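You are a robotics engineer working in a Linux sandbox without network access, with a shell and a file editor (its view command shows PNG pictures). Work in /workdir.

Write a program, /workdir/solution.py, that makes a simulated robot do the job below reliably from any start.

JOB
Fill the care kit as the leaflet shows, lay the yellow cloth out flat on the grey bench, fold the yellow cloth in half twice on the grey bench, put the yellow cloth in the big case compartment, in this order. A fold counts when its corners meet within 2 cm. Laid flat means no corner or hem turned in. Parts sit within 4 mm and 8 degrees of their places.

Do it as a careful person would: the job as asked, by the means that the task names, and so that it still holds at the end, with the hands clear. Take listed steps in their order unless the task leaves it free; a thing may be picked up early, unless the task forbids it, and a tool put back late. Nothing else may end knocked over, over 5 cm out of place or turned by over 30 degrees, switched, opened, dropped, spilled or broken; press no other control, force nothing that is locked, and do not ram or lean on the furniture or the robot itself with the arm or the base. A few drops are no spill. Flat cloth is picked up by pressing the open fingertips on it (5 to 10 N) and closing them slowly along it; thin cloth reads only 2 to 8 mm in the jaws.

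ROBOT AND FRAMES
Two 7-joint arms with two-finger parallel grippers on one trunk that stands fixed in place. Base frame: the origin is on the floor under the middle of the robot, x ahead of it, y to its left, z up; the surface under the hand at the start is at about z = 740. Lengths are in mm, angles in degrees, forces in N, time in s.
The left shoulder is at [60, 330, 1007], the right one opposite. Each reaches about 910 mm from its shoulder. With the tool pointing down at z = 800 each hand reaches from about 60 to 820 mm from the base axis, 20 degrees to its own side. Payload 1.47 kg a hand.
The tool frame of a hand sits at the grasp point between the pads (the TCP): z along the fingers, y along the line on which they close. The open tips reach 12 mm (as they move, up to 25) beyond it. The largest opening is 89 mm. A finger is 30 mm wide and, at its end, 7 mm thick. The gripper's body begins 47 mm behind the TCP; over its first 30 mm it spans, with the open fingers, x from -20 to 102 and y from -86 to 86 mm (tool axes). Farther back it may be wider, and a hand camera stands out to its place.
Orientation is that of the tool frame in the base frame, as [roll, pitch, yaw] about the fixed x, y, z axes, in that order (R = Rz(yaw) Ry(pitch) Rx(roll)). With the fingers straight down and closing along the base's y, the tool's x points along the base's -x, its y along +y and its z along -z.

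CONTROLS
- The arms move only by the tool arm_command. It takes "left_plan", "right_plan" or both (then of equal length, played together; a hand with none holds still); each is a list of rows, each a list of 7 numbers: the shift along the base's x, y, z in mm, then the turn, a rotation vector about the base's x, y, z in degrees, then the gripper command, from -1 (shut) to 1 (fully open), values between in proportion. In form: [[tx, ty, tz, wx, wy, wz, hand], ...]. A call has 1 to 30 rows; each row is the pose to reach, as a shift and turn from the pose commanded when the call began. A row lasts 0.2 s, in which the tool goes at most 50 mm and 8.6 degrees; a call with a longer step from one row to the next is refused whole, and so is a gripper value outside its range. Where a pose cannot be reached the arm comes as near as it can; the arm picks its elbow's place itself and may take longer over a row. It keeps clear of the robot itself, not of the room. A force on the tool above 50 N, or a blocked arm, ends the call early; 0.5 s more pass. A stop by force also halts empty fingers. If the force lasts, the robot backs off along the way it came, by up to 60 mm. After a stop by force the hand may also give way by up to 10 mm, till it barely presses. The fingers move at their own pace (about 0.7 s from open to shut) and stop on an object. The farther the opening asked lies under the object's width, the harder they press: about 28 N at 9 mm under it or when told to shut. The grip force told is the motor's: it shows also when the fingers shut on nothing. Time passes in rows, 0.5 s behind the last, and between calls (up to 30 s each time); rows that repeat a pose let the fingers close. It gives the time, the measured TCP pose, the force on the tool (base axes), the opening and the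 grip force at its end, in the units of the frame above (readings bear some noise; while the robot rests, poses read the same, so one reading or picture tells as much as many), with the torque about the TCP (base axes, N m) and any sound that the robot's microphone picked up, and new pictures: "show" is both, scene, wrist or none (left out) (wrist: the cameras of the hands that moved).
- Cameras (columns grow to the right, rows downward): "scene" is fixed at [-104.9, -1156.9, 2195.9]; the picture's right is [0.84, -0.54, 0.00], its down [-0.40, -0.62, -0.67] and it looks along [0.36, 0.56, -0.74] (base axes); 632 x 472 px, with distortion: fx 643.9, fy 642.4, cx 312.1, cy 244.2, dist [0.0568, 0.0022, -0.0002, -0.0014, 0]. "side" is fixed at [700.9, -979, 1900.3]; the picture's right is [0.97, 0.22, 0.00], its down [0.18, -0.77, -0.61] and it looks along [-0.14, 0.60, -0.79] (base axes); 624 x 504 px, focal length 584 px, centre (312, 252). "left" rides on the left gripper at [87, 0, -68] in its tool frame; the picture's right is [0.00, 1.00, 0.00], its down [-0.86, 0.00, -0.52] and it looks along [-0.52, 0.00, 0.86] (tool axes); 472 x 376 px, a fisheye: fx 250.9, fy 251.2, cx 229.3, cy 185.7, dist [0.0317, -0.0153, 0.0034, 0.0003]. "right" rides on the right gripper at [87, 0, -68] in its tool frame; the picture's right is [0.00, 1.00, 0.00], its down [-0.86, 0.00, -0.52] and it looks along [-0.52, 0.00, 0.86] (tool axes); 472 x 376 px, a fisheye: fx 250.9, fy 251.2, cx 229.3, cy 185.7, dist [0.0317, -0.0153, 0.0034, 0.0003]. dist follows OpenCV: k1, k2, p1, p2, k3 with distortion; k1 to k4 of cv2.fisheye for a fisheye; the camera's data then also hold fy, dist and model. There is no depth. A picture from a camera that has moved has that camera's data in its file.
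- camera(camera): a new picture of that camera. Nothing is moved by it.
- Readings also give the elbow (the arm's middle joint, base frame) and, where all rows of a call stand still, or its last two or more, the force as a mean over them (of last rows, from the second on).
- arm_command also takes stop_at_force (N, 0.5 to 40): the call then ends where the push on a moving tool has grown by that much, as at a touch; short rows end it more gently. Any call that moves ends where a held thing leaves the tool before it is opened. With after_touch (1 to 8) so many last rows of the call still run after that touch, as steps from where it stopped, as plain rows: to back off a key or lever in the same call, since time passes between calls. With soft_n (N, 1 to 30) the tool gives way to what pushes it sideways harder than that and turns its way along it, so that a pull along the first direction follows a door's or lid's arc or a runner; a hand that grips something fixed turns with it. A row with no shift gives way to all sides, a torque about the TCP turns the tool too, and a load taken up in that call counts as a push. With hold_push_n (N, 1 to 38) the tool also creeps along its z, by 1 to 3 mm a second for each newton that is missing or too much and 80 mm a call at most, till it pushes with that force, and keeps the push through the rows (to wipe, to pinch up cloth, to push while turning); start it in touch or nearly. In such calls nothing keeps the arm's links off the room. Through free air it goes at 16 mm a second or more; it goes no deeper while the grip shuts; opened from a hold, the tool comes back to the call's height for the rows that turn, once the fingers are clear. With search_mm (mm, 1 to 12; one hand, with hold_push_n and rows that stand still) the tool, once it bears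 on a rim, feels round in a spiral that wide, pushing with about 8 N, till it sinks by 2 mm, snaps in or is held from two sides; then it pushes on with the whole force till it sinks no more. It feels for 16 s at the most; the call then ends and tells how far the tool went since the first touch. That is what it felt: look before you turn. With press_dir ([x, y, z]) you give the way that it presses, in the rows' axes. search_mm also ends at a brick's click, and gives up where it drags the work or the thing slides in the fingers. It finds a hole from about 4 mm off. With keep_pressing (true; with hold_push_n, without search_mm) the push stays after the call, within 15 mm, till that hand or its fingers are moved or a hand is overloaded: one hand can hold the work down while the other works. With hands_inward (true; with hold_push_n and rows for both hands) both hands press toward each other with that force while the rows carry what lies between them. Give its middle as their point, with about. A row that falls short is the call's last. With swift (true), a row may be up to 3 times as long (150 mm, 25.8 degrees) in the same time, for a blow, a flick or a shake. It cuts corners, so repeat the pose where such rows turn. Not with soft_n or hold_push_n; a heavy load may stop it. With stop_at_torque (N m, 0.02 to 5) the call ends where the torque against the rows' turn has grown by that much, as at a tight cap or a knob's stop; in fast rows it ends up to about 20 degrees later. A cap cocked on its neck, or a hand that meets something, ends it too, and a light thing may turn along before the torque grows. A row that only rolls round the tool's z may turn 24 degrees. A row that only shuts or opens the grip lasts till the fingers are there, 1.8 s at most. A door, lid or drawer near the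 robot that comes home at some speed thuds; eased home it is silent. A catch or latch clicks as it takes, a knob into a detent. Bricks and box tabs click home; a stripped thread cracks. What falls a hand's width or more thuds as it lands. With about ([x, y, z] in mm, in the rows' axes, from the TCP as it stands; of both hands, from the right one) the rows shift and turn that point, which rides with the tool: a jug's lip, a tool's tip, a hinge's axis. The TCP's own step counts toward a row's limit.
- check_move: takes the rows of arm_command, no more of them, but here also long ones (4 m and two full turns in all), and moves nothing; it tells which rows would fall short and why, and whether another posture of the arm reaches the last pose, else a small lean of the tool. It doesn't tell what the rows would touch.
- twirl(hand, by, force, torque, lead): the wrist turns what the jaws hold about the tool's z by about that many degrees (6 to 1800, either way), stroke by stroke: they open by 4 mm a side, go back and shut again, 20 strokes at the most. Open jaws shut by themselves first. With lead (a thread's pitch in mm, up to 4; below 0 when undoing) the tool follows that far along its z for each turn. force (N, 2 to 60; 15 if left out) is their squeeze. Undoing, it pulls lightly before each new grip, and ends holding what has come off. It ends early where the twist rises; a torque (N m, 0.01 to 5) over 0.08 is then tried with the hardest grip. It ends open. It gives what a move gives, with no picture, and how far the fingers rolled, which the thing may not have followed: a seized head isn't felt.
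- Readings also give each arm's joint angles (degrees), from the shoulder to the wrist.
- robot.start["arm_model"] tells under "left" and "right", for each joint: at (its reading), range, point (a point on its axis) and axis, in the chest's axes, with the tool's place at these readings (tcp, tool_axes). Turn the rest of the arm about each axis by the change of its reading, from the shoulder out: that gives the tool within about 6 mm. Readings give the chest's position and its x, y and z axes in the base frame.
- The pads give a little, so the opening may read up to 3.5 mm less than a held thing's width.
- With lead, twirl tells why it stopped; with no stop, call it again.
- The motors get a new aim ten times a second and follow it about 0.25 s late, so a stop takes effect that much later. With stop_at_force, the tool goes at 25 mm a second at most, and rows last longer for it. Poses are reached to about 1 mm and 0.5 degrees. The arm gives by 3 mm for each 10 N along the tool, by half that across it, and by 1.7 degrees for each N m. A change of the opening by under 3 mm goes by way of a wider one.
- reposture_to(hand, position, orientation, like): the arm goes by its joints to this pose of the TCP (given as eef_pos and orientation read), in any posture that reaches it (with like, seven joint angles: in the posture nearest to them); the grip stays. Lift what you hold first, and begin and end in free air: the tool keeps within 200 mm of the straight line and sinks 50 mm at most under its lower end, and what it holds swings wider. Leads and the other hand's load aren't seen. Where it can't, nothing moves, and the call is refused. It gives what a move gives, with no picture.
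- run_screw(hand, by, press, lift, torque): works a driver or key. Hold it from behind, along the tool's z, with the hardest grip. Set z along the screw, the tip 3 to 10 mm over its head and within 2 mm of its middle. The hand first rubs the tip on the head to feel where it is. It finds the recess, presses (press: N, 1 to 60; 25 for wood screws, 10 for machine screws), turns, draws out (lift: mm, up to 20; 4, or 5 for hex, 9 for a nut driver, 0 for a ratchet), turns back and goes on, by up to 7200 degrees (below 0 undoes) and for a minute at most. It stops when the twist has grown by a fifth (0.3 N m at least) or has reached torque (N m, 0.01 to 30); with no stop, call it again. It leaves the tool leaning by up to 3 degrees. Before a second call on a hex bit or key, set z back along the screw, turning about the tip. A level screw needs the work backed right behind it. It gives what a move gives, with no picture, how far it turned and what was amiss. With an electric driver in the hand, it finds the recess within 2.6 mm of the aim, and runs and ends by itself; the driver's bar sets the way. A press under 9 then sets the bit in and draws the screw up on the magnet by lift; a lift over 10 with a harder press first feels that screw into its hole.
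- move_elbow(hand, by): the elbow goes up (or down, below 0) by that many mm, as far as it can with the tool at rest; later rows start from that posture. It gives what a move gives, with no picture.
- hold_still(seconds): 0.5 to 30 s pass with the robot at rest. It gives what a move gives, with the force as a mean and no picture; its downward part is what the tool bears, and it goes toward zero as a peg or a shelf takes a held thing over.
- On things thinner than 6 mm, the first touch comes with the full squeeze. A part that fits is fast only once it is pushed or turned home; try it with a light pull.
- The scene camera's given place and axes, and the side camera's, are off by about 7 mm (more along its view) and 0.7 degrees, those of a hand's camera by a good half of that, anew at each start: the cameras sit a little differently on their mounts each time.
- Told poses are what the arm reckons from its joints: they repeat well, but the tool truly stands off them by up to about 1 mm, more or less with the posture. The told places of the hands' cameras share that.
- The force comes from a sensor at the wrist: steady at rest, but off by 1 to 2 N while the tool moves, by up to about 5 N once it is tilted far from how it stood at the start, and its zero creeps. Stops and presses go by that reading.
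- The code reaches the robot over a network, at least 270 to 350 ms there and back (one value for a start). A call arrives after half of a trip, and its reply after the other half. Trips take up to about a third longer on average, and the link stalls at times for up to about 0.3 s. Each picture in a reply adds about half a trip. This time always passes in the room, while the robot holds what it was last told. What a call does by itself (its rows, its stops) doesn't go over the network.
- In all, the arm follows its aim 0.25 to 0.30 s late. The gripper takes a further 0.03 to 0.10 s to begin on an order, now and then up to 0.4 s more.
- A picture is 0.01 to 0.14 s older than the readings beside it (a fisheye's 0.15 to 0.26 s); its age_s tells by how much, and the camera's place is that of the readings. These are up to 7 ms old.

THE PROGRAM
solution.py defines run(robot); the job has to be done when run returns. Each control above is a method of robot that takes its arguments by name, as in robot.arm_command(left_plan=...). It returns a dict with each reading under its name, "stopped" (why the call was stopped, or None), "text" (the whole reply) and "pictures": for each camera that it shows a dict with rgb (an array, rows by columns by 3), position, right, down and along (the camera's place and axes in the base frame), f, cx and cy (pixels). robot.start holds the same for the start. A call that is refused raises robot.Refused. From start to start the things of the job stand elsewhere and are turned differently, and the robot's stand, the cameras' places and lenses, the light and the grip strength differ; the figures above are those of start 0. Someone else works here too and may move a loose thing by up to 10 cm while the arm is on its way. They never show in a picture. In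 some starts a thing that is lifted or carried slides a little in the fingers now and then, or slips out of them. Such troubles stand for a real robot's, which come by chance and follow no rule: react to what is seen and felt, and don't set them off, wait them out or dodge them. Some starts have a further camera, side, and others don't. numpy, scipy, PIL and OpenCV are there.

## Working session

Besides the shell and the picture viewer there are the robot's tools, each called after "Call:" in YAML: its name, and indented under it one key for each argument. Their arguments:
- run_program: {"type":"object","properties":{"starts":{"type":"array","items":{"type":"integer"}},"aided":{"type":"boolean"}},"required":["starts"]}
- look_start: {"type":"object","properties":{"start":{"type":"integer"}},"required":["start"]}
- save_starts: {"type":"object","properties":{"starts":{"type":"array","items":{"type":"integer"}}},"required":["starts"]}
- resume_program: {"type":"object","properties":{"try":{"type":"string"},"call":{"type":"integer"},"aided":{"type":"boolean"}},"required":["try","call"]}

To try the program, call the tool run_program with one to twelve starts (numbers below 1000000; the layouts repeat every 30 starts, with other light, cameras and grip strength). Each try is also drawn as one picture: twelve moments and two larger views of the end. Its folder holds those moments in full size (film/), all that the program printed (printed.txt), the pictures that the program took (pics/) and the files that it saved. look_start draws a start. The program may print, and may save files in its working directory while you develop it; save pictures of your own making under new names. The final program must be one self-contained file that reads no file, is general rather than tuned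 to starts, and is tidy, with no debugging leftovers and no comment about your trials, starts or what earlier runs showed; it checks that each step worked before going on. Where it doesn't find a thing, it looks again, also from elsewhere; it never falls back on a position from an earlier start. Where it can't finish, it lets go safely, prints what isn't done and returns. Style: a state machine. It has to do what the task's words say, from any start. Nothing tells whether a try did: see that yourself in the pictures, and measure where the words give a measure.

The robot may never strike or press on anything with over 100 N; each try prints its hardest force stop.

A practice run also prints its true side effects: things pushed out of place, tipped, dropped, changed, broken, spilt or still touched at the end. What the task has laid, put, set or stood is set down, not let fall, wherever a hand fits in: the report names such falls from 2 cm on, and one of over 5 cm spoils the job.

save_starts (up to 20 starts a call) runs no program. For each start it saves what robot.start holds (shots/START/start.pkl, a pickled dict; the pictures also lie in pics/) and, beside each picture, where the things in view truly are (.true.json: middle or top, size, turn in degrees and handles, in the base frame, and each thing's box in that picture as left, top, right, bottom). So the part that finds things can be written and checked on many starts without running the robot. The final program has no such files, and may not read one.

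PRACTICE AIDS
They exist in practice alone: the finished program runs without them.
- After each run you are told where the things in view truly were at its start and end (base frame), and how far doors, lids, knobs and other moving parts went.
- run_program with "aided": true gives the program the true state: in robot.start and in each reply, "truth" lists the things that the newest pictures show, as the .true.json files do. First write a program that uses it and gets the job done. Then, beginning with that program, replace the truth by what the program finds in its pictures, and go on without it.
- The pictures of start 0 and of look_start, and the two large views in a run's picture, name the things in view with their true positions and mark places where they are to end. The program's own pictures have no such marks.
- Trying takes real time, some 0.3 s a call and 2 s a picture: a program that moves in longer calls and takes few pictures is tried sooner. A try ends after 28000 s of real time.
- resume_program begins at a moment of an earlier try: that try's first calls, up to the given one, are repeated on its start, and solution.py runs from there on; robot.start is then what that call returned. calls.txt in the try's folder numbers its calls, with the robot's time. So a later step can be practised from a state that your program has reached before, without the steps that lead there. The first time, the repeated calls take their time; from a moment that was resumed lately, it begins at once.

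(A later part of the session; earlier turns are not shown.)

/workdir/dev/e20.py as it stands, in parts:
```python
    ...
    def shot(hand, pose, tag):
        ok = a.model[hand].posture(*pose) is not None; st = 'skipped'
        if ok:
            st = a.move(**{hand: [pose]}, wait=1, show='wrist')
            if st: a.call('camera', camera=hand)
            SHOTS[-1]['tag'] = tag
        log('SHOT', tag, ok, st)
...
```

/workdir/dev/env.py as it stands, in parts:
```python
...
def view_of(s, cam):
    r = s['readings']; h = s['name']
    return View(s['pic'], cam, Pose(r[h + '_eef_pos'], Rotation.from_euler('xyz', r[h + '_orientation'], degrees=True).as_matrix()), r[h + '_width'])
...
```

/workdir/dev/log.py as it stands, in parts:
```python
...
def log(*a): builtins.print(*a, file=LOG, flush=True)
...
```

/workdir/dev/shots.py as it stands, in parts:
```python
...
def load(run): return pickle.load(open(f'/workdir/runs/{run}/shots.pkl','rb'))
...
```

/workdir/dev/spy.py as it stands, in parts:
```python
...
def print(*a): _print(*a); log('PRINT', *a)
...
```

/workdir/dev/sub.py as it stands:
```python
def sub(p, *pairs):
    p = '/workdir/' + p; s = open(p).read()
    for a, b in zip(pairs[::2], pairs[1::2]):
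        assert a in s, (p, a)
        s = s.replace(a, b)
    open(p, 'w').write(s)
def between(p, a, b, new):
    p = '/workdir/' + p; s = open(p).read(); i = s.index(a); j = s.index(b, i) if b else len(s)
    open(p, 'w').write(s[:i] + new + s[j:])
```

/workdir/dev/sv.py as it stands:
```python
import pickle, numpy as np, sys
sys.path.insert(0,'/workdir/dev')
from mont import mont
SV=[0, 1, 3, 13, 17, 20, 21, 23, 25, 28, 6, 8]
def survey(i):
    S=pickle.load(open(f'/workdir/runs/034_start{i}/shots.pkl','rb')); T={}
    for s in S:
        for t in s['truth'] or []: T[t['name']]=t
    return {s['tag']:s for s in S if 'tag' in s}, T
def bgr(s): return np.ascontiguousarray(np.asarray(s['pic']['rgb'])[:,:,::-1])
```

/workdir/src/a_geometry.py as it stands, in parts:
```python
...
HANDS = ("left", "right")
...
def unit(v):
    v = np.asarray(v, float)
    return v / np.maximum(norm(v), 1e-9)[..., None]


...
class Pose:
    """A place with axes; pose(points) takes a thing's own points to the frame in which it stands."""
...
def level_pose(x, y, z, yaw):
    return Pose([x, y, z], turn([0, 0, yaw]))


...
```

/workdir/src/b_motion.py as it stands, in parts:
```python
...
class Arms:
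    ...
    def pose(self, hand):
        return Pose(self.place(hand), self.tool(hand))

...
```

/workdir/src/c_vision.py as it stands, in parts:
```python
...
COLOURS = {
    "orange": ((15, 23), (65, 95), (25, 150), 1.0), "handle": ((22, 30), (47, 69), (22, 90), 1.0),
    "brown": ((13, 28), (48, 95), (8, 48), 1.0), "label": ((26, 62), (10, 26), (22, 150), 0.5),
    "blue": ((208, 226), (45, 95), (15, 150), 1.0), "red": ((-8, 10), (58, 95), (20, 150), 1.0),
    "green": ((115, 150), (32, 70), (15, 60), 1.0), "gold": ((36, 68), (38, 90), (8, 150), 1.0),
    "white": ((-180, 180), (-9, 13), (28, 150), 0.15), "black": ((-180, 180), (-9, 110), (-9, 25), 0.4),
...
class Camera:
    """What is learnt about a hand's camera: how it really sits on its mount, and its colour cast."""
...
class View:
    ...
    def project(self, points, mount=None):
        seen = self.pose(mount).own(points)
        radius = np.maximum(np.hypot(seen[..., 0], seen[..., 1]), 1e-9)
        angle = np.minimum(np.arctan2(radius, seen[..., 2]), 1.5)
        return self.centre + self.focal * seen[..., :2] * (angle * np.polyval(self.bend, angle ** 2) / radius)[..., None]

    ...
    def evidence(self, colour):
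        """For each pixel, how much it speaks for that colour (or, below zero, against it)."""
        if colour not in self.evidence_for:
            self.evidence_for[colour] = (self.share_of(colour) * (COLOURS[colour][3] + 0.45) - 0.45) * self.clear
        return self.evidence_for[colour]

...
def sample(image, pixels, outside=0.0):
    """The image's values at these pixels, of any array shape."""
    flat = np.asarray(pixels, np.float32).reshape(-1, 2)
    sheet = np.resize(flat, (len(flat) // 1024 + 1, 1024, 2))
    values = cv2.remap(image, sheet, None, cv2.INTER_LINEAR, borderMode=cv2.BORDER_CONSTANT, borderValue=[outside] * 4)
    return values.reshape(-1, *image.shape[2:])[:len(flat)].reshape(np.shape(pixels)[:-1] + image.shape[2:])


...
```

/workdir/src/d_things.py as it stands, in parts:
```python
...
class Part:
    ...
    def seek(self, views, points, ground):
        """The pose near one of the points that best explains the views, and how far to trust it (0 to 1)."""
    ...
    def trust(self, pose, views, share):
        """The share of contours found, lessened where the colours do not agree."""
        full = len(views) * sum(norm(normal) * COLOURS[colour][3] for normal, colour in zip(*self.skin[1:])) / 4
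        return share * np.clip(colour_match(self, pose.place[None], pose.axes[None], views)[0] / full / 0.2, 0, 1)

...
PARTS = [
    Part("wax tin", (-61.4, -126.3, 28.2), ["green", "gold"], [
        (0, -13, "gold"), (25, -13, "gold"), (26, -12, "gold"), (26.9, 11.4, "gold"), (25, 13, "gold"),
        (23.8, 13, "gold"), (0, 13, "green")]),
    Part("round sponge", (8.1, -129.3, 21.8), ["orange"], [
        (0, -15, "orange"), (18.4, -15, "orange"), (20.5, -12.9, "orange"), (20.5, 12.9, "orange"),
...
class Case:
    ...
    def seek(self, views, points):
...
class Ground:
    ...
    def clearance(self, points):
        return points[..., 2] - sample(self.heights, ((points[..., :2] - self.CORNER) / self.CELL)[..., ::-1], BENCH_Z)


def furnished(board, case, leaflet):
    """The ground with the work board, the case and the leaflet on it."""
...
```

```bash
cd /workdir; sed -n 1,200p runs/035_start3/log.txt | grep -v "camera right" | sed 's/arm_com *//; s/ j7 -*[0-9]*//' | cut -c1-190 | sed -n 18,125p
```

```text
STATE choose_move
   > choose_move wax tin seat_part grip [ 0.  0. 23.] pitch 0 open 67 from [532.6 -95.5 765. ] t0 [-112.    0.   -0.] to [ 282. -377.  783.] [158.  -0.   0.] cpu0.1
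STATE take_part
  #21 [57.1 r11] R [532.6, -101.5, 887.4] y-127 w68.0 F[0.1, 0.2, 0.1] 
  #22 [58.6 r3] R [533.1, -95.7, 880.7] y-112 w68.0 F[0.4, 0.0, -0.2] 
     fit wax tin [ 0.5  0.9 -0. ] [ 0. -0.  0.] share 0.88 trust 0.88
  #24 [61.0 r3] R [532.3, -94.7, 803.5] y-112 w68.0 F[0.3, 0.3, 0.1] 
  #25 [62.7 r3] R [533.4, -94.4, 788.2] y-112 w68.0 F[0.1, -0.4, 0.0] 
  #26 [64.4 r4] R [533.3, -94.3, 788.1] y-112 w54.7 F[0.1, 0.1, 0.4] 
  #27 [66.1 r4] R [533.2, -94.6, 821.2] y-112 w54.7 F[0.3, 0.4, -0.6] 
STATE seat_part
  #28 [69.8 r7] R [281.4, -377.1, 836.0] y158 w54.7 F[0.2, 0.2, -0.5] 
     fit wax tin [ 1.9 -0.8  1.6] [-0.2 -0.4  0. ] share 0.63 trust 0.14
     fit wax tin [ 1.7 -0.7 -0.2] [ 0.1 -0.   0.6] share 0.24 trust 0.24
   > see_load [-0.3 -0.  23.2] planned [ 0.   0.  23.4] [ 281.  -377.1  812.8] t0 TRUE [281.0, -377.0, 813.0] t1 cpu0.1
     fit case [-0.3 -0.5 -0. ] [ 0.  0. -0.] share 0.85 
  #30 [71.8 r3] R [282.5, -377.5, 822.5] y158 w54.7 F[0.0, 0.0, -0.3] 
  #31 [74.7 r5] R [281.5, -377.6, 805.9] y158 w54.7 F[-0.2, -0.2, 0.3] stopped in row 9 (right hand): the force on the tool changed by as much as 
  #32 [76.1 r2] R [281.5, -377.6, 805.9] y158 w60.9 F[0.1, 0.1, 0.1] 
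  #33 [77.8 r3] R [280.7, -377.9, 876.0] y158 w60.9 F[0.4, 0.3, 0.0] 
     fit wax tin [-1.2  0.3 -1.7] [0.4 0.6 0. ] share 0.76 trust 0.76
   > sits_right wax tin True [ 281.2 -377.6  783. ] t0 TRUE [281.0, -378.0, 783.0] t0 cpu0.0
STATE choose_move
   > choose_move round sponge seat_part grip [ 0.  0. 23.] pitch 0 open 55 from [ 491.8 -455.3  756.4] t4 [169.   1.   3.] to [ 351. -380.  785.] [137.  -0.   0.] cpu0.1
STATE take_part
  #35 [81.2 r5] R [490.8, -462.9, 879.7] y169 w54.7 F[-0.1, 0.0, 0.0] 
     fit round sponge [-0.1 -1.9 -0.3] [-2.2  1.4  0.1] share 1.00 trust 1.00
  #37 [83.8 r3] R [492.0, -458.3, 799.8] y169 w54.7 F[0.1, -0.1, 0.1] 
  #38 [85.8 r3] R [492.4, -457.3, 778.5] y169 w54.7 F[0.2, 0.1, 0.2] 
  #39 [87.6 r3] R [492.3, -457.5, 778.6] y169 w40.8 F[0.2, 0.1, 0.0] 
  #40 [89.3 r5] R [491.7, -458.0, 812.1] y169 w40.8 F[-0.2, 0.3, 0.0] 
STATE seat_part
  #41 [91.8 r5] R [352.2, -380.5, 837.0] y137 w40.8 F[0.3, 0.3, -0.1] 
     fit round sponge [-0.4 -0.1 -1.8] [0.2 0.4 0. ] share 0.68 trust 0.68
   > see_load [-0.6  0.3 24.2] planned [ 0.   0.  23.1] [ 351.4 -380.3  812.8] t1 TRUE [351.0, -380.0, 813.0] t2 cpu0.0
     fit case [ 0.1 -0.1 -0. ] [0. 0. 0.] share 0.93 
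  #43 [93.7 r3] R [351.3, -380.3, 825.3] y137 w40.8 F[0.2, 0.0, 0.2] 
  #44 [96.6 r6] R [351.5, -380.1, 809.2] y137 w40.8 F[0.3, 0.2, 0.2] stopped in row 9 (right hand): the force on the tool changed by as much as 
  #45 [98.1 r2] R [351.5, -380.1, 809.2] y137 w47.6 F[0.3, 0.1, 0.3] 
  #46 [99.8 r2] R [350.8, -380.6, 879.0] y137 w47.6 F[0.1, 0.0, 0.0] 
     fit round sponge [-0.5  0.8 -0.4] [0.1 0.5 0. ] share 0.79 trust 0.79
   > sits_right round sponge True [ 350.9 -380.4  784.9] t0 TRUE [351.0, -379.0, 785.0] t0 cpu0.0
STATE choose_move
   > choose_move oil bottle seat_part grip [0. 0. 6.] pitch 0 open 43 from [ 550.1 -431.   790. ] t0 [145.   0.  -0.] to [ 410. -380.  808.] [153.  -0.   0.] cpu0.2
STATE take_part
  #48 [103.0 r4] R [550.4, -431.2, 879.4] y146 w43.5 F[0.4, 0.0, 0.0] 
     fit oil bottle [ 0.2 -1.2 -0. ] [0. 0. 0.] share 0.77 trust 0.77
  #50 [104.9 r2] R [550.8, -432.2, 858.9] y145 w43.5 F[0.1, 0.3, 0.3] 
  #51 [108.9 r5] R [549.7, -431.5, 795.1] y145 w43.5 F[0.1, -0.2, 0.1] 
  #52 [110.4 r4] R [549.9, -431.8, 795.6] y145 w29.6 F[0.4, 0.2, 0.2] 
  #53 [112.1 r4] R [549.7, -432.1, 829.2] y146 w29.6 F[0.1, 0.0, -0.3] 
STATE seat_part
  #54 [114.4 r5] R [409.6, -379.5, 842.2] y152 w29.6 F[0.2, 0.1, -0.1] 
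     fit oil bottle [ 0.3 -0.5 -1.3] [0.5 0.8 0. ] share 0.64 trust 0.64
   > see_load [1.5 0.3 6.4] planned [0.  0.  6.1] [ 410.8 -380.5  835.8] t1 TRUE [410.0, -380.0, 837.0] t0 cpu0.0
     fit case [ 1.6 -0.4 -0. ] [ 0.  0. -0.] share 0.95 
  #56 [116.3 r4] R [410.7, -380.1, 830.4] y153 w29.6 F[0.2, 0.4, 0.0] 
  #57 [119.5 r7] R [410.4, -379.5, 813.6] y153 w29.6 F[0.2, 0.0, 0.3] stopped in row 9 (right hand): the force on the tool changed by as much as 
  #58 [121.0 r3] R [410.5, -379.5, 813.6] y153 w36.4 F[0.3, 0.1, 0.3] 
  #59 [122.6 r3] R [410.0, -379.3, 884.6] y153 w36.4 F[0.5, 0.2, 0.3] 
     fit oil bottle [-0.4 -0.1  0.3] [ 0.   0.1 -0. ] share 0.70 trust 0.70
   > sits_right oil bottle True [ 411.8 -380.6  807.9] t0 TRUE [411.0, -380.0, 808.0] t0 cpu0.0
STATE choose_move
   > choose_move saddle brush seat_part grip [ 0.  0. 23.] pitch 0 open 43 from [ 577.  -333.5  768.5] t0 [-78.  -0.  -0.] to [ 298. -318.  786.] [-180.   -0.    0.] cpu0.1
STATE take_part
  #61 [128.4 r7] R [577.7, -333.6, 878.7] y-78 w43.2 F[0.0, 0.1, -0.1] 
     fit saddle brush [-1.2 -0.3 -0. ] [ 0.  -0.   1.1] share 0.97 trust 0.97
  #63 [130.6 r2] R [575.3, -334.6, 815.1] y-77 w43.2 F[0.1, 0.0, 0.2] 
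  #64 [132.9 r3] R [575.2, -332.9, 790.9] y-76 w43.2 F[0.0, 0.3, 0.1] 
  #65 [134.3 r3] R [575.4, -332.8, 791.3] y-76 w29.9 F[0.4, 0.3, 0.4] 
  #66 [136.1 r4] R [575.6, -333.4, 824.3] y-76 w29.9 F[0.2, 0.3, -0.2] 
STATE seat_part
  #67 [138.5 r5] R [453.8, -326.7, 897.5] y-122 w0.0 F[0.6, -0.1, 0.0] stopped in row 8 (right hand): the held thing left the tool; the commanded 
PRINT seat_part: stopped in row 8 (right hand): the held thing left the tool; the commanded pose is now the measured one
STATE recover_kit
  #68 [139.6 r2] L [399.9, 329.9, 1050.1] y-90 w88.7 F[0.1, 0.3, -0.2] 
  #69 [140.7 r2] repostu   L [399.9, 329.9, 1050.0] y-90 w88.7 F[0.2, 0.3, -0.2] 
  #70 [142.0 r2] R [454.5, -326.0, 959.8] y-122 w0.0 F[0.1, -0.1, 0.0] 
  #71 [145.7 r5] repostu   R [399.8, -400.0, 1050.3] y90 w0.0 F[0.3, -0.1, 0.2] 
STATE find_parts
  #72 [151.1 r8] R [506.5, -163.9, 992.7] y-107 w88.7 F[0.5, 0.0, 0.2] 
  #73 [153.1 r3] R [531.4, -109.8, 980.5] y-70 w88.7 F[0.1, 0.3, 0.1] 
  #75 [156.3 r4] R [531.7, -330.0, 981.1] y-70 w88.7 F[0.3, 0.3, 0.1] 
  #77 [162.2 r7] R [532.7, -373.1, 981.1] y129 w88.7 F[0.2, -0.3, 0.4] 
  #78 [164.9 r4] R [532.0, -388.9, 979.4] y70 w88.7 F[0.2, 0.0, 0.2] 
  #80 [168.1 r5] R [530.4, -168.9, 980.9] y70 w88.7 F[0.3, 0.3, 0.3] 
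   > find_parts ['saddle brush [ 540.9 -331.9  768.5] t0 TRUE [540.0, -332.0, 768.0] t0', 'grease tub [ 638.  -153.1  757.3] t90 TRUE [639.0, -154.0, 758.0] t89', 'paint bottle [ 477.2 -334.
STATE choose_move
   > choose_move saddle brush seat_part grip [-22.   0.  23.] pitch 0 open 43 from [ 540.9 -331.9  768.5] t0 [92.  0.  0.] to [ 298. -318.  786.] [-180.   -0.    0.] cpu0.1
STATE take_part
  #82 [172.9 r7] R [541.4, -353.8, 879.6] y92 w43.2 F[0.4, 0.3, 0.1] 
     fit saddle brush [-1.3 -0.4 -0. ] [0.  0.  0.7] share 0.85 trust 0.85
  #84 [175.2 r2] R [540.9, -354.3, 815.5] y93 w43.2 F[0.5, 0.3, 0.2] 
  #85 [177.5 r3] R [541.0, -354.1, 790.7] y93 w43.2 F[0.6, 0.2, 0.2] 
  #86 [179.0 r3] R [540.9, -354.2, 790.9] y93 w29.9 F[0.5, 0.2, 0.4] 
  #87 [180.7 r3] R [540.3, -354.3, 824.3] y93 w29.9 F[0.3, 0.3, -0.6] 
STATE seat_part
  #88 [184.4 r8] R [319.6, -317.7, 837.7] y-180 w29.9 F[0.3, 0.4, -0.4] 
     fit saddle brush [-0.4 -0.1 -3.4] [ 0.1 -3.9  0.2] share 0.79 trust 0.79
   > see_load [-22.3   0.1  25.7] planned [-22.    0.   22.6] [ 297.4 -318.   812. ] t4 TRUE [298.0, -318.0, 813.0] t4 cpu0.0
     fit case [-1.1  1.4 -0. ] [ 0.  0. -0.] share 0.92 
  #90 [186.3 r3] R [320.6, -315.6, 826.8] y-180 w29.9 F[0.2, 0.1, -0.1] 
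  #91 [189.0 r5] R [320.8, -316.3, 809.6] y180 w29.9 F[0.8, 0.8, 1.9] 
  #92 [190.4 r2] R [320.3, -316.3, 808.7] y180 w36.7 F[0.4, 0.2, 0.2] 
  #93 [192.2 r2] R [320.6, -316.0, 879.8] y180 w36.7 F[0.2, 0.0, 0.3] 
     fit saddle brush [-0.2 -0.3  0.3] [-0.   0.5 -0.3] share 0.83 trust 0.83
   > sits_right saddle brush True [ 296.5 -316.1  786.4] t0 TRUE [297.0, -316.0, 786.0] t0 cpu0.0
STATE choose_move
```

```bash
cd /workdir; for i in 0 1 3 13 20 23 6 8 17 28 2 7; do echo == $i; grep -E "fit |sits_right|STATE (check|take|seat|hand|set)" runs/035_start$i/log.txt | sed 's/ *fit //; s/\[[^]]*\] \[[^]]*\] //; s/share //; s/trust //; s/STATE /\n/; s/.*sits_right \([a-z ]*\) \(True\|False\).*/SITS \2/; s/_part//' | tr '\n' ';' | sed 's/;;/\n/g' | tr '\n' ' ' | sed 's/wax tin/W/g; s/round sponge/S/g; s/oil bottle/O/g; s/saddle brush/B/g; s/grease tub/G/g; s/paint bottle/P/g; s/case/C/g'; echo; done
```

```text
== 0
;take;W 0.83 0.83 seat;W 0.70 0.70;C 0.91 ;W 0.61 0.00;SITS False check_kit;SITS False;
== 1
;take;W 0.64 0.00 take;W 0.53 0.00 take;W 0.64 0.00 take;W 0.80 0.80 seat;W 0.61 0.49;W 0.34 0.34;C 0.98 ;W 0.68 0.00;SITS False check_kit;SITS False;
== 3
;take;W 0.88 0.88 seat;W 0.63 0.14;W 0.24 0.24;C 0.85 ;W 0.76 0.76;SITS True take;S 1.00 1.00 seat;S 0.68 0.68;C 0.93 ;S 0.79 0.79;SITS True take;O 0.77 0.77 seat;O 0.64 0.64;C 0.95 ;O 0.70 0.70;SITS True take;B 0.97 0.97 seat take;B 0.85 0.85 seat;B 0.79 0.79;C 0.92 ;B 0.83 0.83;SITS True take;G 0.89 0.89 set_aside take;G 0.90 0.90 seat;G 0.91 0.00;G 0.29 0.00;C 0.90 ;G 0.78 0.78;SITS True take;P 0.67 0.67 seat;P 0.52 0.52;P 0.32 0.32;C 0.96 ;P 0.61 0.61;SITS True check_kit;SITS False;SITS True;SITS True;SITS True;SITS True;SITS True;
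== 13
;take;W 0.63 0.00 take;W 0.89 0.49 seat;W 0.70 0.57;W 0.33 0.33;C 0.96 ;W 0.81 0.81;SITS True take;S 1.00 1.00 seat;S 0.99 0.99;C 0.94 ;S 0.79 0.79;SITS True take;O 0.80 0.80 seat;O 0.39 0.39;O 0.33 0.33;C 0.95 ;O 0.68 0.68;SITS True take;B 0.90 0.90 seat;B 0.78 0.78;C 0.91 ;B 0.93 0.93;SITS True take;G 0.82 0.82 seat;G 0.88 0.00;G 0.50 0.00;C 0.90 ;G 0.76 0.76;SITS True take;P 0.69 0.69 set_aside;P 0.73 0.73 take;P 0.78 0.78 set_aside;P 0.57 0.57;P 0.33 0.33 take;P 0.74 0.29 take;P 0.66 0.66 seat;P 0.64 0.64;C 0.96 ;P 0.58 0.58;SITS True check_kit;SITS False;SITS False;SITS True;SITS True;SITS True;SITS False;
== 20
;take;W 0.78 0.00 take;W 0.67 0.00 take;W 0.67 0.00 take;W 0.88 0.88 seat;W 0.77 0.00;W 0.36 0.35;C 0.80 ;W 0.30 0.00;SITS False check_kit;SITS False take;W 0.71 0.71 seat;W 0.78 0.01;W 0.24 0.19;C 0.95 ;W 0.64 0.00;SITS False check_kit;SITS False;
== 23
;take;W 0.85 0.51 seat;
== 6
;take;W 0.69 0.00 take;W 0.86 0.86 seat;W 0.49 0.49;W 0.40 0.40;C 0.95 ;W 0.78 0.78;SITS True take;S 0.92 0.92 seat;S 0.90 0.90;C 0.93 ;S 0.74 0.74;SITS True take;O 0.76 0.76 seat;O 0.70 0.70;C 0.91 ;O 0.60 0.60;SITS True take;B 0.80 0.80 seat take;B 0.81 0.81 seat;B 0.73 0.73;C 0.91 ;B 0.89 0.89;SITS True take;G 0.74 0.00 take;G 0.82 0.82 seat;G 0.85 0.00;G 0.18 0.00;C 0.90 ;G 0.75 0.75;SITS False check_kit;SITS False;SITS True;SITS True;SITS True;SITS False;
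== 8
;take;W 0.88 0.88 seat;W 0.75 0.00;W 0.22 0.22;C 0.94 ;W 0.60 0.00;SITS False check_kit;SITS False take;W 0.19 0.00 take;W 0.18 0.00 take;W 0.23 0.00 take;W 0.20 0.00;
== 17
;take;W 0.69 0.69 seat;W 0.64 0.64;C 0.82 ;W 0.69 0.00;SITS False check_kit;SITS False;
== 28
;take;W 0.46 0.00 take;W 0.80 0.80 seat;
== 2
;take;W 0.78 0.78 seat;W 0.60 0.60;W 0.33 0.33;C 0.93 ;W 0.87 0.87;SITS True take;S 0.99 0.99 seat;S 0.93 0.93;C 0.93 ;S 0.72 0.72;SITS True take;O 0.81 0.81 seat;O 0.43 0.43;O 0.39 0.39;C 0.94 ;O 0.68 0.68;SITS True take;B 0.93 0.93 seat;B 0.79 0.79;C 0.87 ;B 0.94 0.94;SITS True take;G 0.91 0.91 seat;G 0.84 0.00;G 0.19 0.00;C 0.92 ;G 0.76 0.76;SITS True take;P 0.78 0.78 seat;P 0.57 0.57;P 0.48 0.48;C 0.97 ;P 0.59 0.59;SITS True check_kit;SITS False;SITS True;SITS True;SITS False;SITS True;SITS True;
== 7
;take;W 0.70 0.40 seat;W 0.61 0.35;W 0.24 0.24;C 0.90 ;W 0.62 0.00;SITS False check_kit;SITS True take;S 0.86 0.86 seat;S 0.76 0.76;C 0.92 ;S 0.75 0.75;SITS True take;O 0.78 0.78 seat;O 0.55 0.55;O 0.27 0.27;C 0.94 ;O 0.67 0.67;SITS True take;B 0.91 0.91 seat;B 0.64 0.64;C 0.72 ;B 0.95 0.95;SITS True take;G 0.78 0.78 seat;G 0.85 0.00;G 0.57 0.00;C 0.86 ;G 0.77 0.00;SITS False check_kit;SITS True;SITS True;SITS True;SITS True;SITS True take;P 0.70 0.70 seat;P 0.48 0.48;P 0.32 0.32;C 0.94 ;P 0.60 0.60;SITS True check_kit;SITS False;SITS True;SITS True;SITS True;SITS True;SITS True;
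```

```bash
cd /workdir; cat >> dev/env.py <<'EOF'
def shots_of(run):
    S = pickle.load(open(f'/workdir/runs/{run}/shots.pkl', 'rb')); cams = {h: Camera() for h in HANDS}
    return S, cams
def grid(ims, n=4):
    h = max(i.shape[0] for i in ims); w = max(i.shape[1] for i in ims)
    ims = [np.pad(i, ((0, h - i.shape[0]), (0, w - i.shape[1]), (0, 0))) for i in ims]; ims += [ims[0] * 0] * (-len(ims) % n)
    cv2.imwrite('/workdir/v/a.png', np.vstack([np.hstack(ims[k:k + n]) for k in range(0, len(ims), n)]))
def shot_after(run, pattern, nth=0, back=True):
    """number of the last shot taken before the nth log line with that pattern"""
    import re
    last, hits = None, []
    for l in open(f'/workdir/runs/{run}/log.txt'):
        m = re.search(r'shot(\d+)', l)
        if m: last = int(m.group(1))
        if re.search(pattern, l): hits.append(last)
    return hits[nth]
EOF
cat > /tmp/t3.py <<'EOF'
exec(open('/workdir/dev/env.py').read())
ims=[]
for run,pat,n in [('035_start1','fit wax',0),('035_start20','fit wax',0),('035_start0','sits_right wax',0),('035_start3','see_load',0),('035_start3','sits_right wax',1),('035_start6','fit grease',0),('035_start2','fit grease',1),('035_start6','sits_right grease',0),('035_start8','fit wax',4)]:
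    S,_=shots_of(run); k=shot_after(run,pat,n); ims.append(bgr(S[k]))
grid(ims,3)
EOF
python3 /tmp/t3.py
```

```text
(no output)
```

View /workdir/v/a.png

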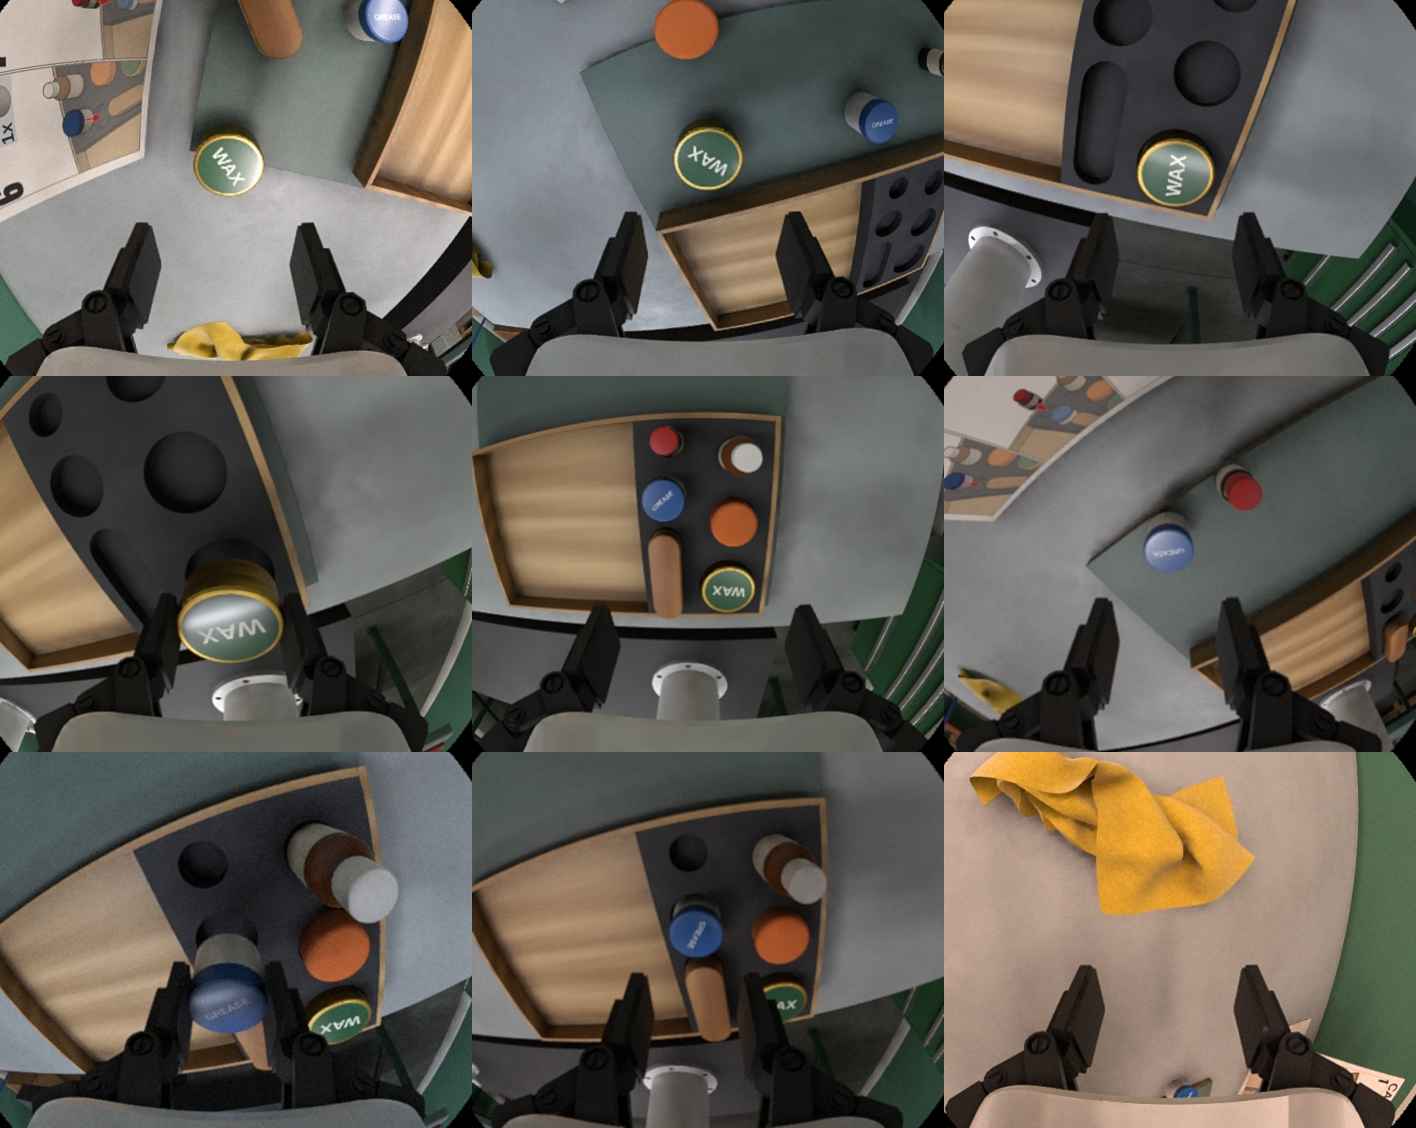

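```bash
cd /workdir; python3 - <<'EOF'
exec(open('/workdir/dev/sub.py').read())
between('src/d_things.py','    def trust(self, pose','    def rest_and_rate','''    def trust(self, pose, views, share):
        """The share of contours found, lessened where too little of the part shows in its colours."""
        places, normals, colours = self.skin
        matched, in_sight = 0.0, 1.0
        for view, colour in product(views, set(colours)):
            points = pose(places[colours == colour])
            area = np.sum(normals[colours == colour] @ pose.axes.T * unit(view.pose().place - points), 1).clip(0)
            area *= COLOURS[colour][3] * sample(view.clear, view.project(points))
            matched += area @ (sample(view.evidence(colour), view.project(points)) > 0)
            in_sight += area.sum()
        return share * min(matched / in_sight / 0.25, 1)

''')
EOF
cat > /tmp/t4.py <<'EOF'
exec(open('/workdir/dev/env.py').read())
import re
for i in map(int,sys.argv[1:]):
    run=f'035_start{i}'; S,cams=shots_of(run); L=open(f'/workdir/runs/{run}/log.txt').read().split('\n')
    cam=cams['right']; first=True; cur=[]; state=None; n=0
    for l in L:
        m=re.search(r'> find_case \[(.*?)\] (\S+) \[(.*?)\]',l)
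        if m: cam.mount=np.array(m.group(3).split(),float); C=level_pose(*map(float,m.group(1).split()),float(m.group(2)))
        if l.startswith('STATE'): state=l[6:]; cur=[]
        m=re.search(r'shot(\d+)',l)
        if m:
            cur.append(int(m.group(1)))
            if first: view_of(S[cur[0]],cam); first=False
        if '> find_parts' in l and n<5:
            n+=1
            T={}
            for k in cur:
                for t in S[k]['truth'] or []: T[t['name']]=t
            ground=furnished(C@Pose([72,0,-30]),C,C@Pose([330,0,-42]))
            pts=C(np.mgrid[-150:450:7,-380:380:7,-34:50:12].reshape(3,-1).T); pts=pts[ground.clearance(pts)>4]
            p=PARTS[0]; out=[]
            for nv in (4,8,12):
                if len(cur)>=nv:
                    V=[view_of(S[k],cam) for k in cur[:nv]]; pose,tr=p.seek(V,pts,ground)
                    out.append(f'{nv}: {tr:.2f} {(pose.place-T[p.name]["centre"]).round() if pose else None}')
            print(i,n,T[p.name]['centre'],out,flush=True)
            if len(cur)>4: n+=2
EOF
export OMP_NUM_THREADS=1; python3 /tmp/t4.py 23 8 1 & python3 /tmp/t4.py 28 20 6; wait
```

```text
28 1 [562.0, -142.0, 759.0] ['4: 0.83 [ 0.  1. -2.]']
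23 1 [593.0, -128.0, 765.0] ['4: 0.79 [-0.  0. -0.]']
28 2 [562.0, -142.0, 759.0] ['4: 0.84 [ 1.  1. -2.]']
23 2 [366.0, -345.0, 795.0] ['4: 0.67 [ 1. -1. -0.]', '8: 0.62 [-1. -1. -1.]']
28 3 [358.0, -442.0, 795.0] ['4: 0.72 [ 2.  1. -1.]', '8: 0.63 [ 0.  0. -2.]']
20 1 [551.0, -145.0, 765.0] ['4: 0.76 [-1.  0. -2.]', '8: 0.80 [-0.  1. -1.]']
23 5 [366.0, -345.0, 795.0] ['4: 0.67 [ 1. -1. -0.]', '8: 0.59 [-1. -1. -1.]']
20 4 [551.0, -145.0, 765.0] ['4: 0.79 [-0.  1. -2.]']
8 1 [686.0, -68.0, 765.0] ['4: 0.83 [-1.  0.  0.]']
20 5 [551.0, -145.0, 765.0] ['4: 0.78 [-0.  0. -2.]', '8: 0.79 [ 0.  1. -1.]']
6 1 [528.0, -167.0, 765.0] ['4: 0.76 [ 1. -1.  0.]']
8 2 [381.0, -326.0, 783.0] ['4: 0.35 [-104. -203.  -15.]', '8: 0.32 [-104. -269.  -15.]']
6 2 [528.0, -167.0, 765.0] ['4: 0.79 [ 1. -1.  0.]']
6 3 [282.0, -477.0, 783.0] ['4: 0.35 [ -98. -193.  -13.]']
8 5 [381.0, -326.0, 783.0] ['4: 0.34 [-105. -234.  -17.]', '8: 0.25 [-109. -211.  -20.]']
6 4 [282.0, -477.0, 783.0] ['4: 0.34 [ -97. -195.  -13.]']
1 1 [666.0, -120.0, 765.0] ['4: 0.69 [ 0.  0. -1.]', '8: 0.67 [ 1.  1. -3.]']
1 4 [666.0, -120.0, 765.0] ['4: 0.72 [ 0.  0. -1.]', '8: 0.67 [ 1.  1. -3.]']
6 5 [279.0, -478.0, 783.0] ['4: 0.37 [ -97. -193.  -14.]', '8: 0.25 [-107. -274.  -20.]', '12: 0.31 [-108. -275.  -21.]']
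```

```bash
cd /workdir; f() { grep -v "camera right" runs/035_start$1/log.txt | sed 's/arm_com *//; s/ j7 -*[0-9]*//' | cut -c1-170; }; f 20 | grep -m1 -A16 "STATE seat_part"; for i in 0 1 3 13 20 23 6 8 17 28 2 7; do grep "see_load" runs/035_start$i/log.txt | sed 's/.*planned \[[^]]*\] //; s/cpu.*//' | python3 -c "
import sys,re,numpy as np
o=[]
for l in sys.stdin:
    a,b=[np.array(x.replace(',',' ').split(),float) for x in re.findall(r'\[(.*?)\]',l)]; t=re.findall(r' t(\d+)',l); o.append(f'{(a-b).round().astype(int).tolist()}t{t[0]}/{t[1]}'.replace(' ',''))
print($i,*o)"; done; f 2 | grep -B8 -A3 "could not be measured" | cut -c1-200; f 13 | grep -A22 -m2 "STATE set_aside" | tail -24
```

```text
STATE seat_part
  #95 [227.2 r6] R [331.6, -376.8, 836.6] y110 w55.0 F[-0.2, 0.4, -0.6] 
     fit wax tin [ 0.  -1.2 -0.2] [-1.1 -0.4  0. ] share 0.77 trust 0.00
     fit wax tin [ 0.8 -2.3 -1.3] [-3.3 -1.2  0.1] share 0.36 trust 0.35
   > see_load [ 1.8  0.  47. ] planned [ 0.   0.  23.4] [ 331.9 -378.7  789.6] t52 TRUE [331.0, -377.0, 813.0] t1 cpu0.1
     fit case [-1.  -0.1 -0. ] [0. 0. 0.] share 0.80 
  #97 [230.3 r5] R [342.7, -411.4, 829.2] y110 w55.0 F[0.1, 1.7, -0.4] 
  #98 [232.6 r4] R [343.1, -409.9, 820.5] y110 w55.0 F[0.3, 2.2, 0.0] stopped in row 7 (right hand): the force on the tool changed by as much as 
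  #99 [247.3 r37] R [340.9, -403.4, 813.1] y110 w54.2 F[0.2, 2.0, 1.0] stopped in row 3 (right hand): it sank and bears again, or is held from two
  #100 [248.9 r4] R [340.9, -403.4, 813.1] y110 w60.5 F[0.2, 1.4, 0.3] 
  #101 [250.7 r3] R [341.0, -403.8, 883.2] y110 w60.5 F[0.3, 1.6, 0.1] 
     fit wax tin [-0.7 -0.6  0.6] [ 0.2 -1.4 -0. ] share 0.30 trust 0.00
   > sits_right wax tin False [ 330.6 -377.3  783. ] t0 TRUE [329.0, -372.0, 792.0] t24 cpu0.0
STATE check_kit
  #103 [254.5 r7] R [391.6, -337.8, 925.2] y90 w88.5 F[0.0, -0.1, -0.1] 
  #105 [259.0 r6] R [379.9, -350.7, 925.3] y-180 w88.5 F[-0.1, 0.3, -0.3] 
   > sits_right wax tin False [ 330.6 -377.3  783. ] t0 TRUE [329.0, -372.0, 792.0] t24 cpu0.1
0 [0,0,0]t0/1
1 [0,0,-1]t1/1
3 [0,0,0]t0/1 [0,0,0]t1/2 [1,0,-1]t1/0 [-1,0,-1]t4/4 [0,0,-1]t0/1 [1,0,-1]t1/0
13 [0,1,0]t2/1 [0,0,-1]t0/1 [1,0,0]t0/0 [0,0,0]t0/0 [0,0,0]t0/1 [0,-1,0]t89/88 [0,0,2]t0/1 [0,0,-1]t1/0
20 [1,-2,-23]t52/1 [0,0,-1]t0/1
23
6 [0,0,1]t0/3 [2,-1,0]t1/0 [1,0,-1]t0/0 [1,0,0]t0/1 [0,0,2]t0/0
8 [0,-1,0]t0/0
17 [1,0,0]t2/0
28
2 [-1,0,0]t0/3 [-1,0,0]t1/0 [0,0,0]t1/0 [0,0,0]t1/0 [0,-1,0]t0/1 [-1,-1,-1]t2/0
7 [1,-1,2]t4/4 [0,0,-1]t1/1 [1,0,-1]t1/0 [-1,0,0]t0/0 [0,-1,0]t0/0 [0,1,0]t2/0
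   > sits_right saddle brush False [ 446.5 -416.1  786.4] t0 TRUE [446.0, -416.0, 786.0] t0 cpu0.1
   > sits_right grease tub True [ 523.7 -418.4  787.9] t0 TRUE [524.0, -419.0, 788.0] t0 cpu0.1
   > sits_right paint bottle True [ 571.3 -422.6  794.9] t0 TRUE [573.0, -422.0, 795.0] t0 cpu0.1
STATE find_case
  #104 [215.4 r7] R [470.3, -372.6, 1076.3] y90 w88.8 F[0.2, 0.0, 0.0] 
  #106 [219.9 r6] R [339.9, -297.2, 895.4] y0 w88.8 F[0.1, 0.1, -0.4] 
  #108 [224.4 r7] R [319.7, -275.7, 895.6] y91 w88.8 F[-0.1, 0.3, 0.1] 
  #110 [228.9 r6] R [297.8, -297.6, 894.7] y180 w88.8 F[-0.1, 0.2, 0.2] 
PRINT find_case: the case could not be measured
STATE recover_kit
  #112 [230.7 r2] L [399.9, 330.0, 1050.3] y-90 w88.8 F[-0.2, -0.1, -0.3] 
  #113 [231.9 r2] repostu   L [399.9, 330.1, 1050.3] y-90 w88.8 F[-0.2, -0.1, -0.3] 
  #120 [244.8 r4] R [434.4, -669.3, 801.6] y-135 w23.5 F[0.2, -0.1, -1.1] 
STATE set_aside
  #121 [250.9 r17] R [434.1, -663.5, 800.4] y66 w23.5 F[0.4, 0.3, -1.2] 
  #122 [252.2 r4] R [433.7, -661.4, 798.6] y60 w23.5 F[0.6, 0.2, -0.9] 
     fit paint bottle [0.5 0.7 2.4] [-0.5  0.  -0.1] share 0.57 trust 0.57
     fit paint bottle [-0.6 -1.1 -1.6] [ 1.6 -1.1 -0.1] share 0.33 trust 0.33
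   > see_load [ 8.3 -0.1 18.2] planned [ 6.5  0.  20.5] [ 423.8 -678.7  796.6] t0 TRUE [424.0, -679.0, 795.0] t1 cpu0.2
  #124 [254.6 r5] R [434.6, -663.0, 774.5] y60 w23.5 F[1.0, 0.6, -1.2] 
  #125 [256.8 r6] R [434.6, -663.3, 768.6] y60 w23.5 F[0.7, 0.3, -0.5] stopped in row 7 (right hand): the force on the tool changed by as much as 
  #126 [258.3 r3] R [433.8, -662.6, 768.6] y60 w29.7 F[0.7, 0.1, -0.8] 
  #127 [260.0 r3] R [433.6, -663.3, 838.7] y60 w29.7 F[0.5, 0.3, -0.9] 
STATE choose_move
   > choose_move paint bottle seat_part grip [ 0.  0. 14.] pitch 0 open 37 from [ 424.7 -680.6  765. ] t0 [121.   0.   0.] to [ 422. -422.  795.] [-152.    0.    0.] cpu0
STATE take_part
  #128 [264.7 r8] R [425.0, -680.2, 879.4] y122 w36.4 F[-0.2, -0.2, -0.3] 
     fit paint bottle [-0.3 -0.5  0. ] [ 0.  0. -0.] share 0.74 trust 0.29
PRINT take_part: the paint bottle is no longer where it was seen
STATE recover_kit
  #130 [266.4 r2] L [400.4, 329.3, 1050.3] y-90 w88.8 F[-0.3, 0.0, 0.0] 
  #131 [267.6 r1] repostu   L [400.4, 329.3, 1050.3] y-90 w88.8 F[-0.3, 0.0, -0.1] 
  #132 [269.0 r2] R [424.9, -680.6, 959.9] y122 w36.4 F[0.0, 0.2, -0.9] 
  #133 [271.4 r3] repostu   R [399.5, -399.5, 1049.8] y90 w36.4 F[-0.2, -0.1, -0.4] 
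STATE find_parts
  #134 [276.8 r7] R [508.3, -245.3, 994.0] y-107 w88.5 F[-0.1, -0.2, -0.1] 
```

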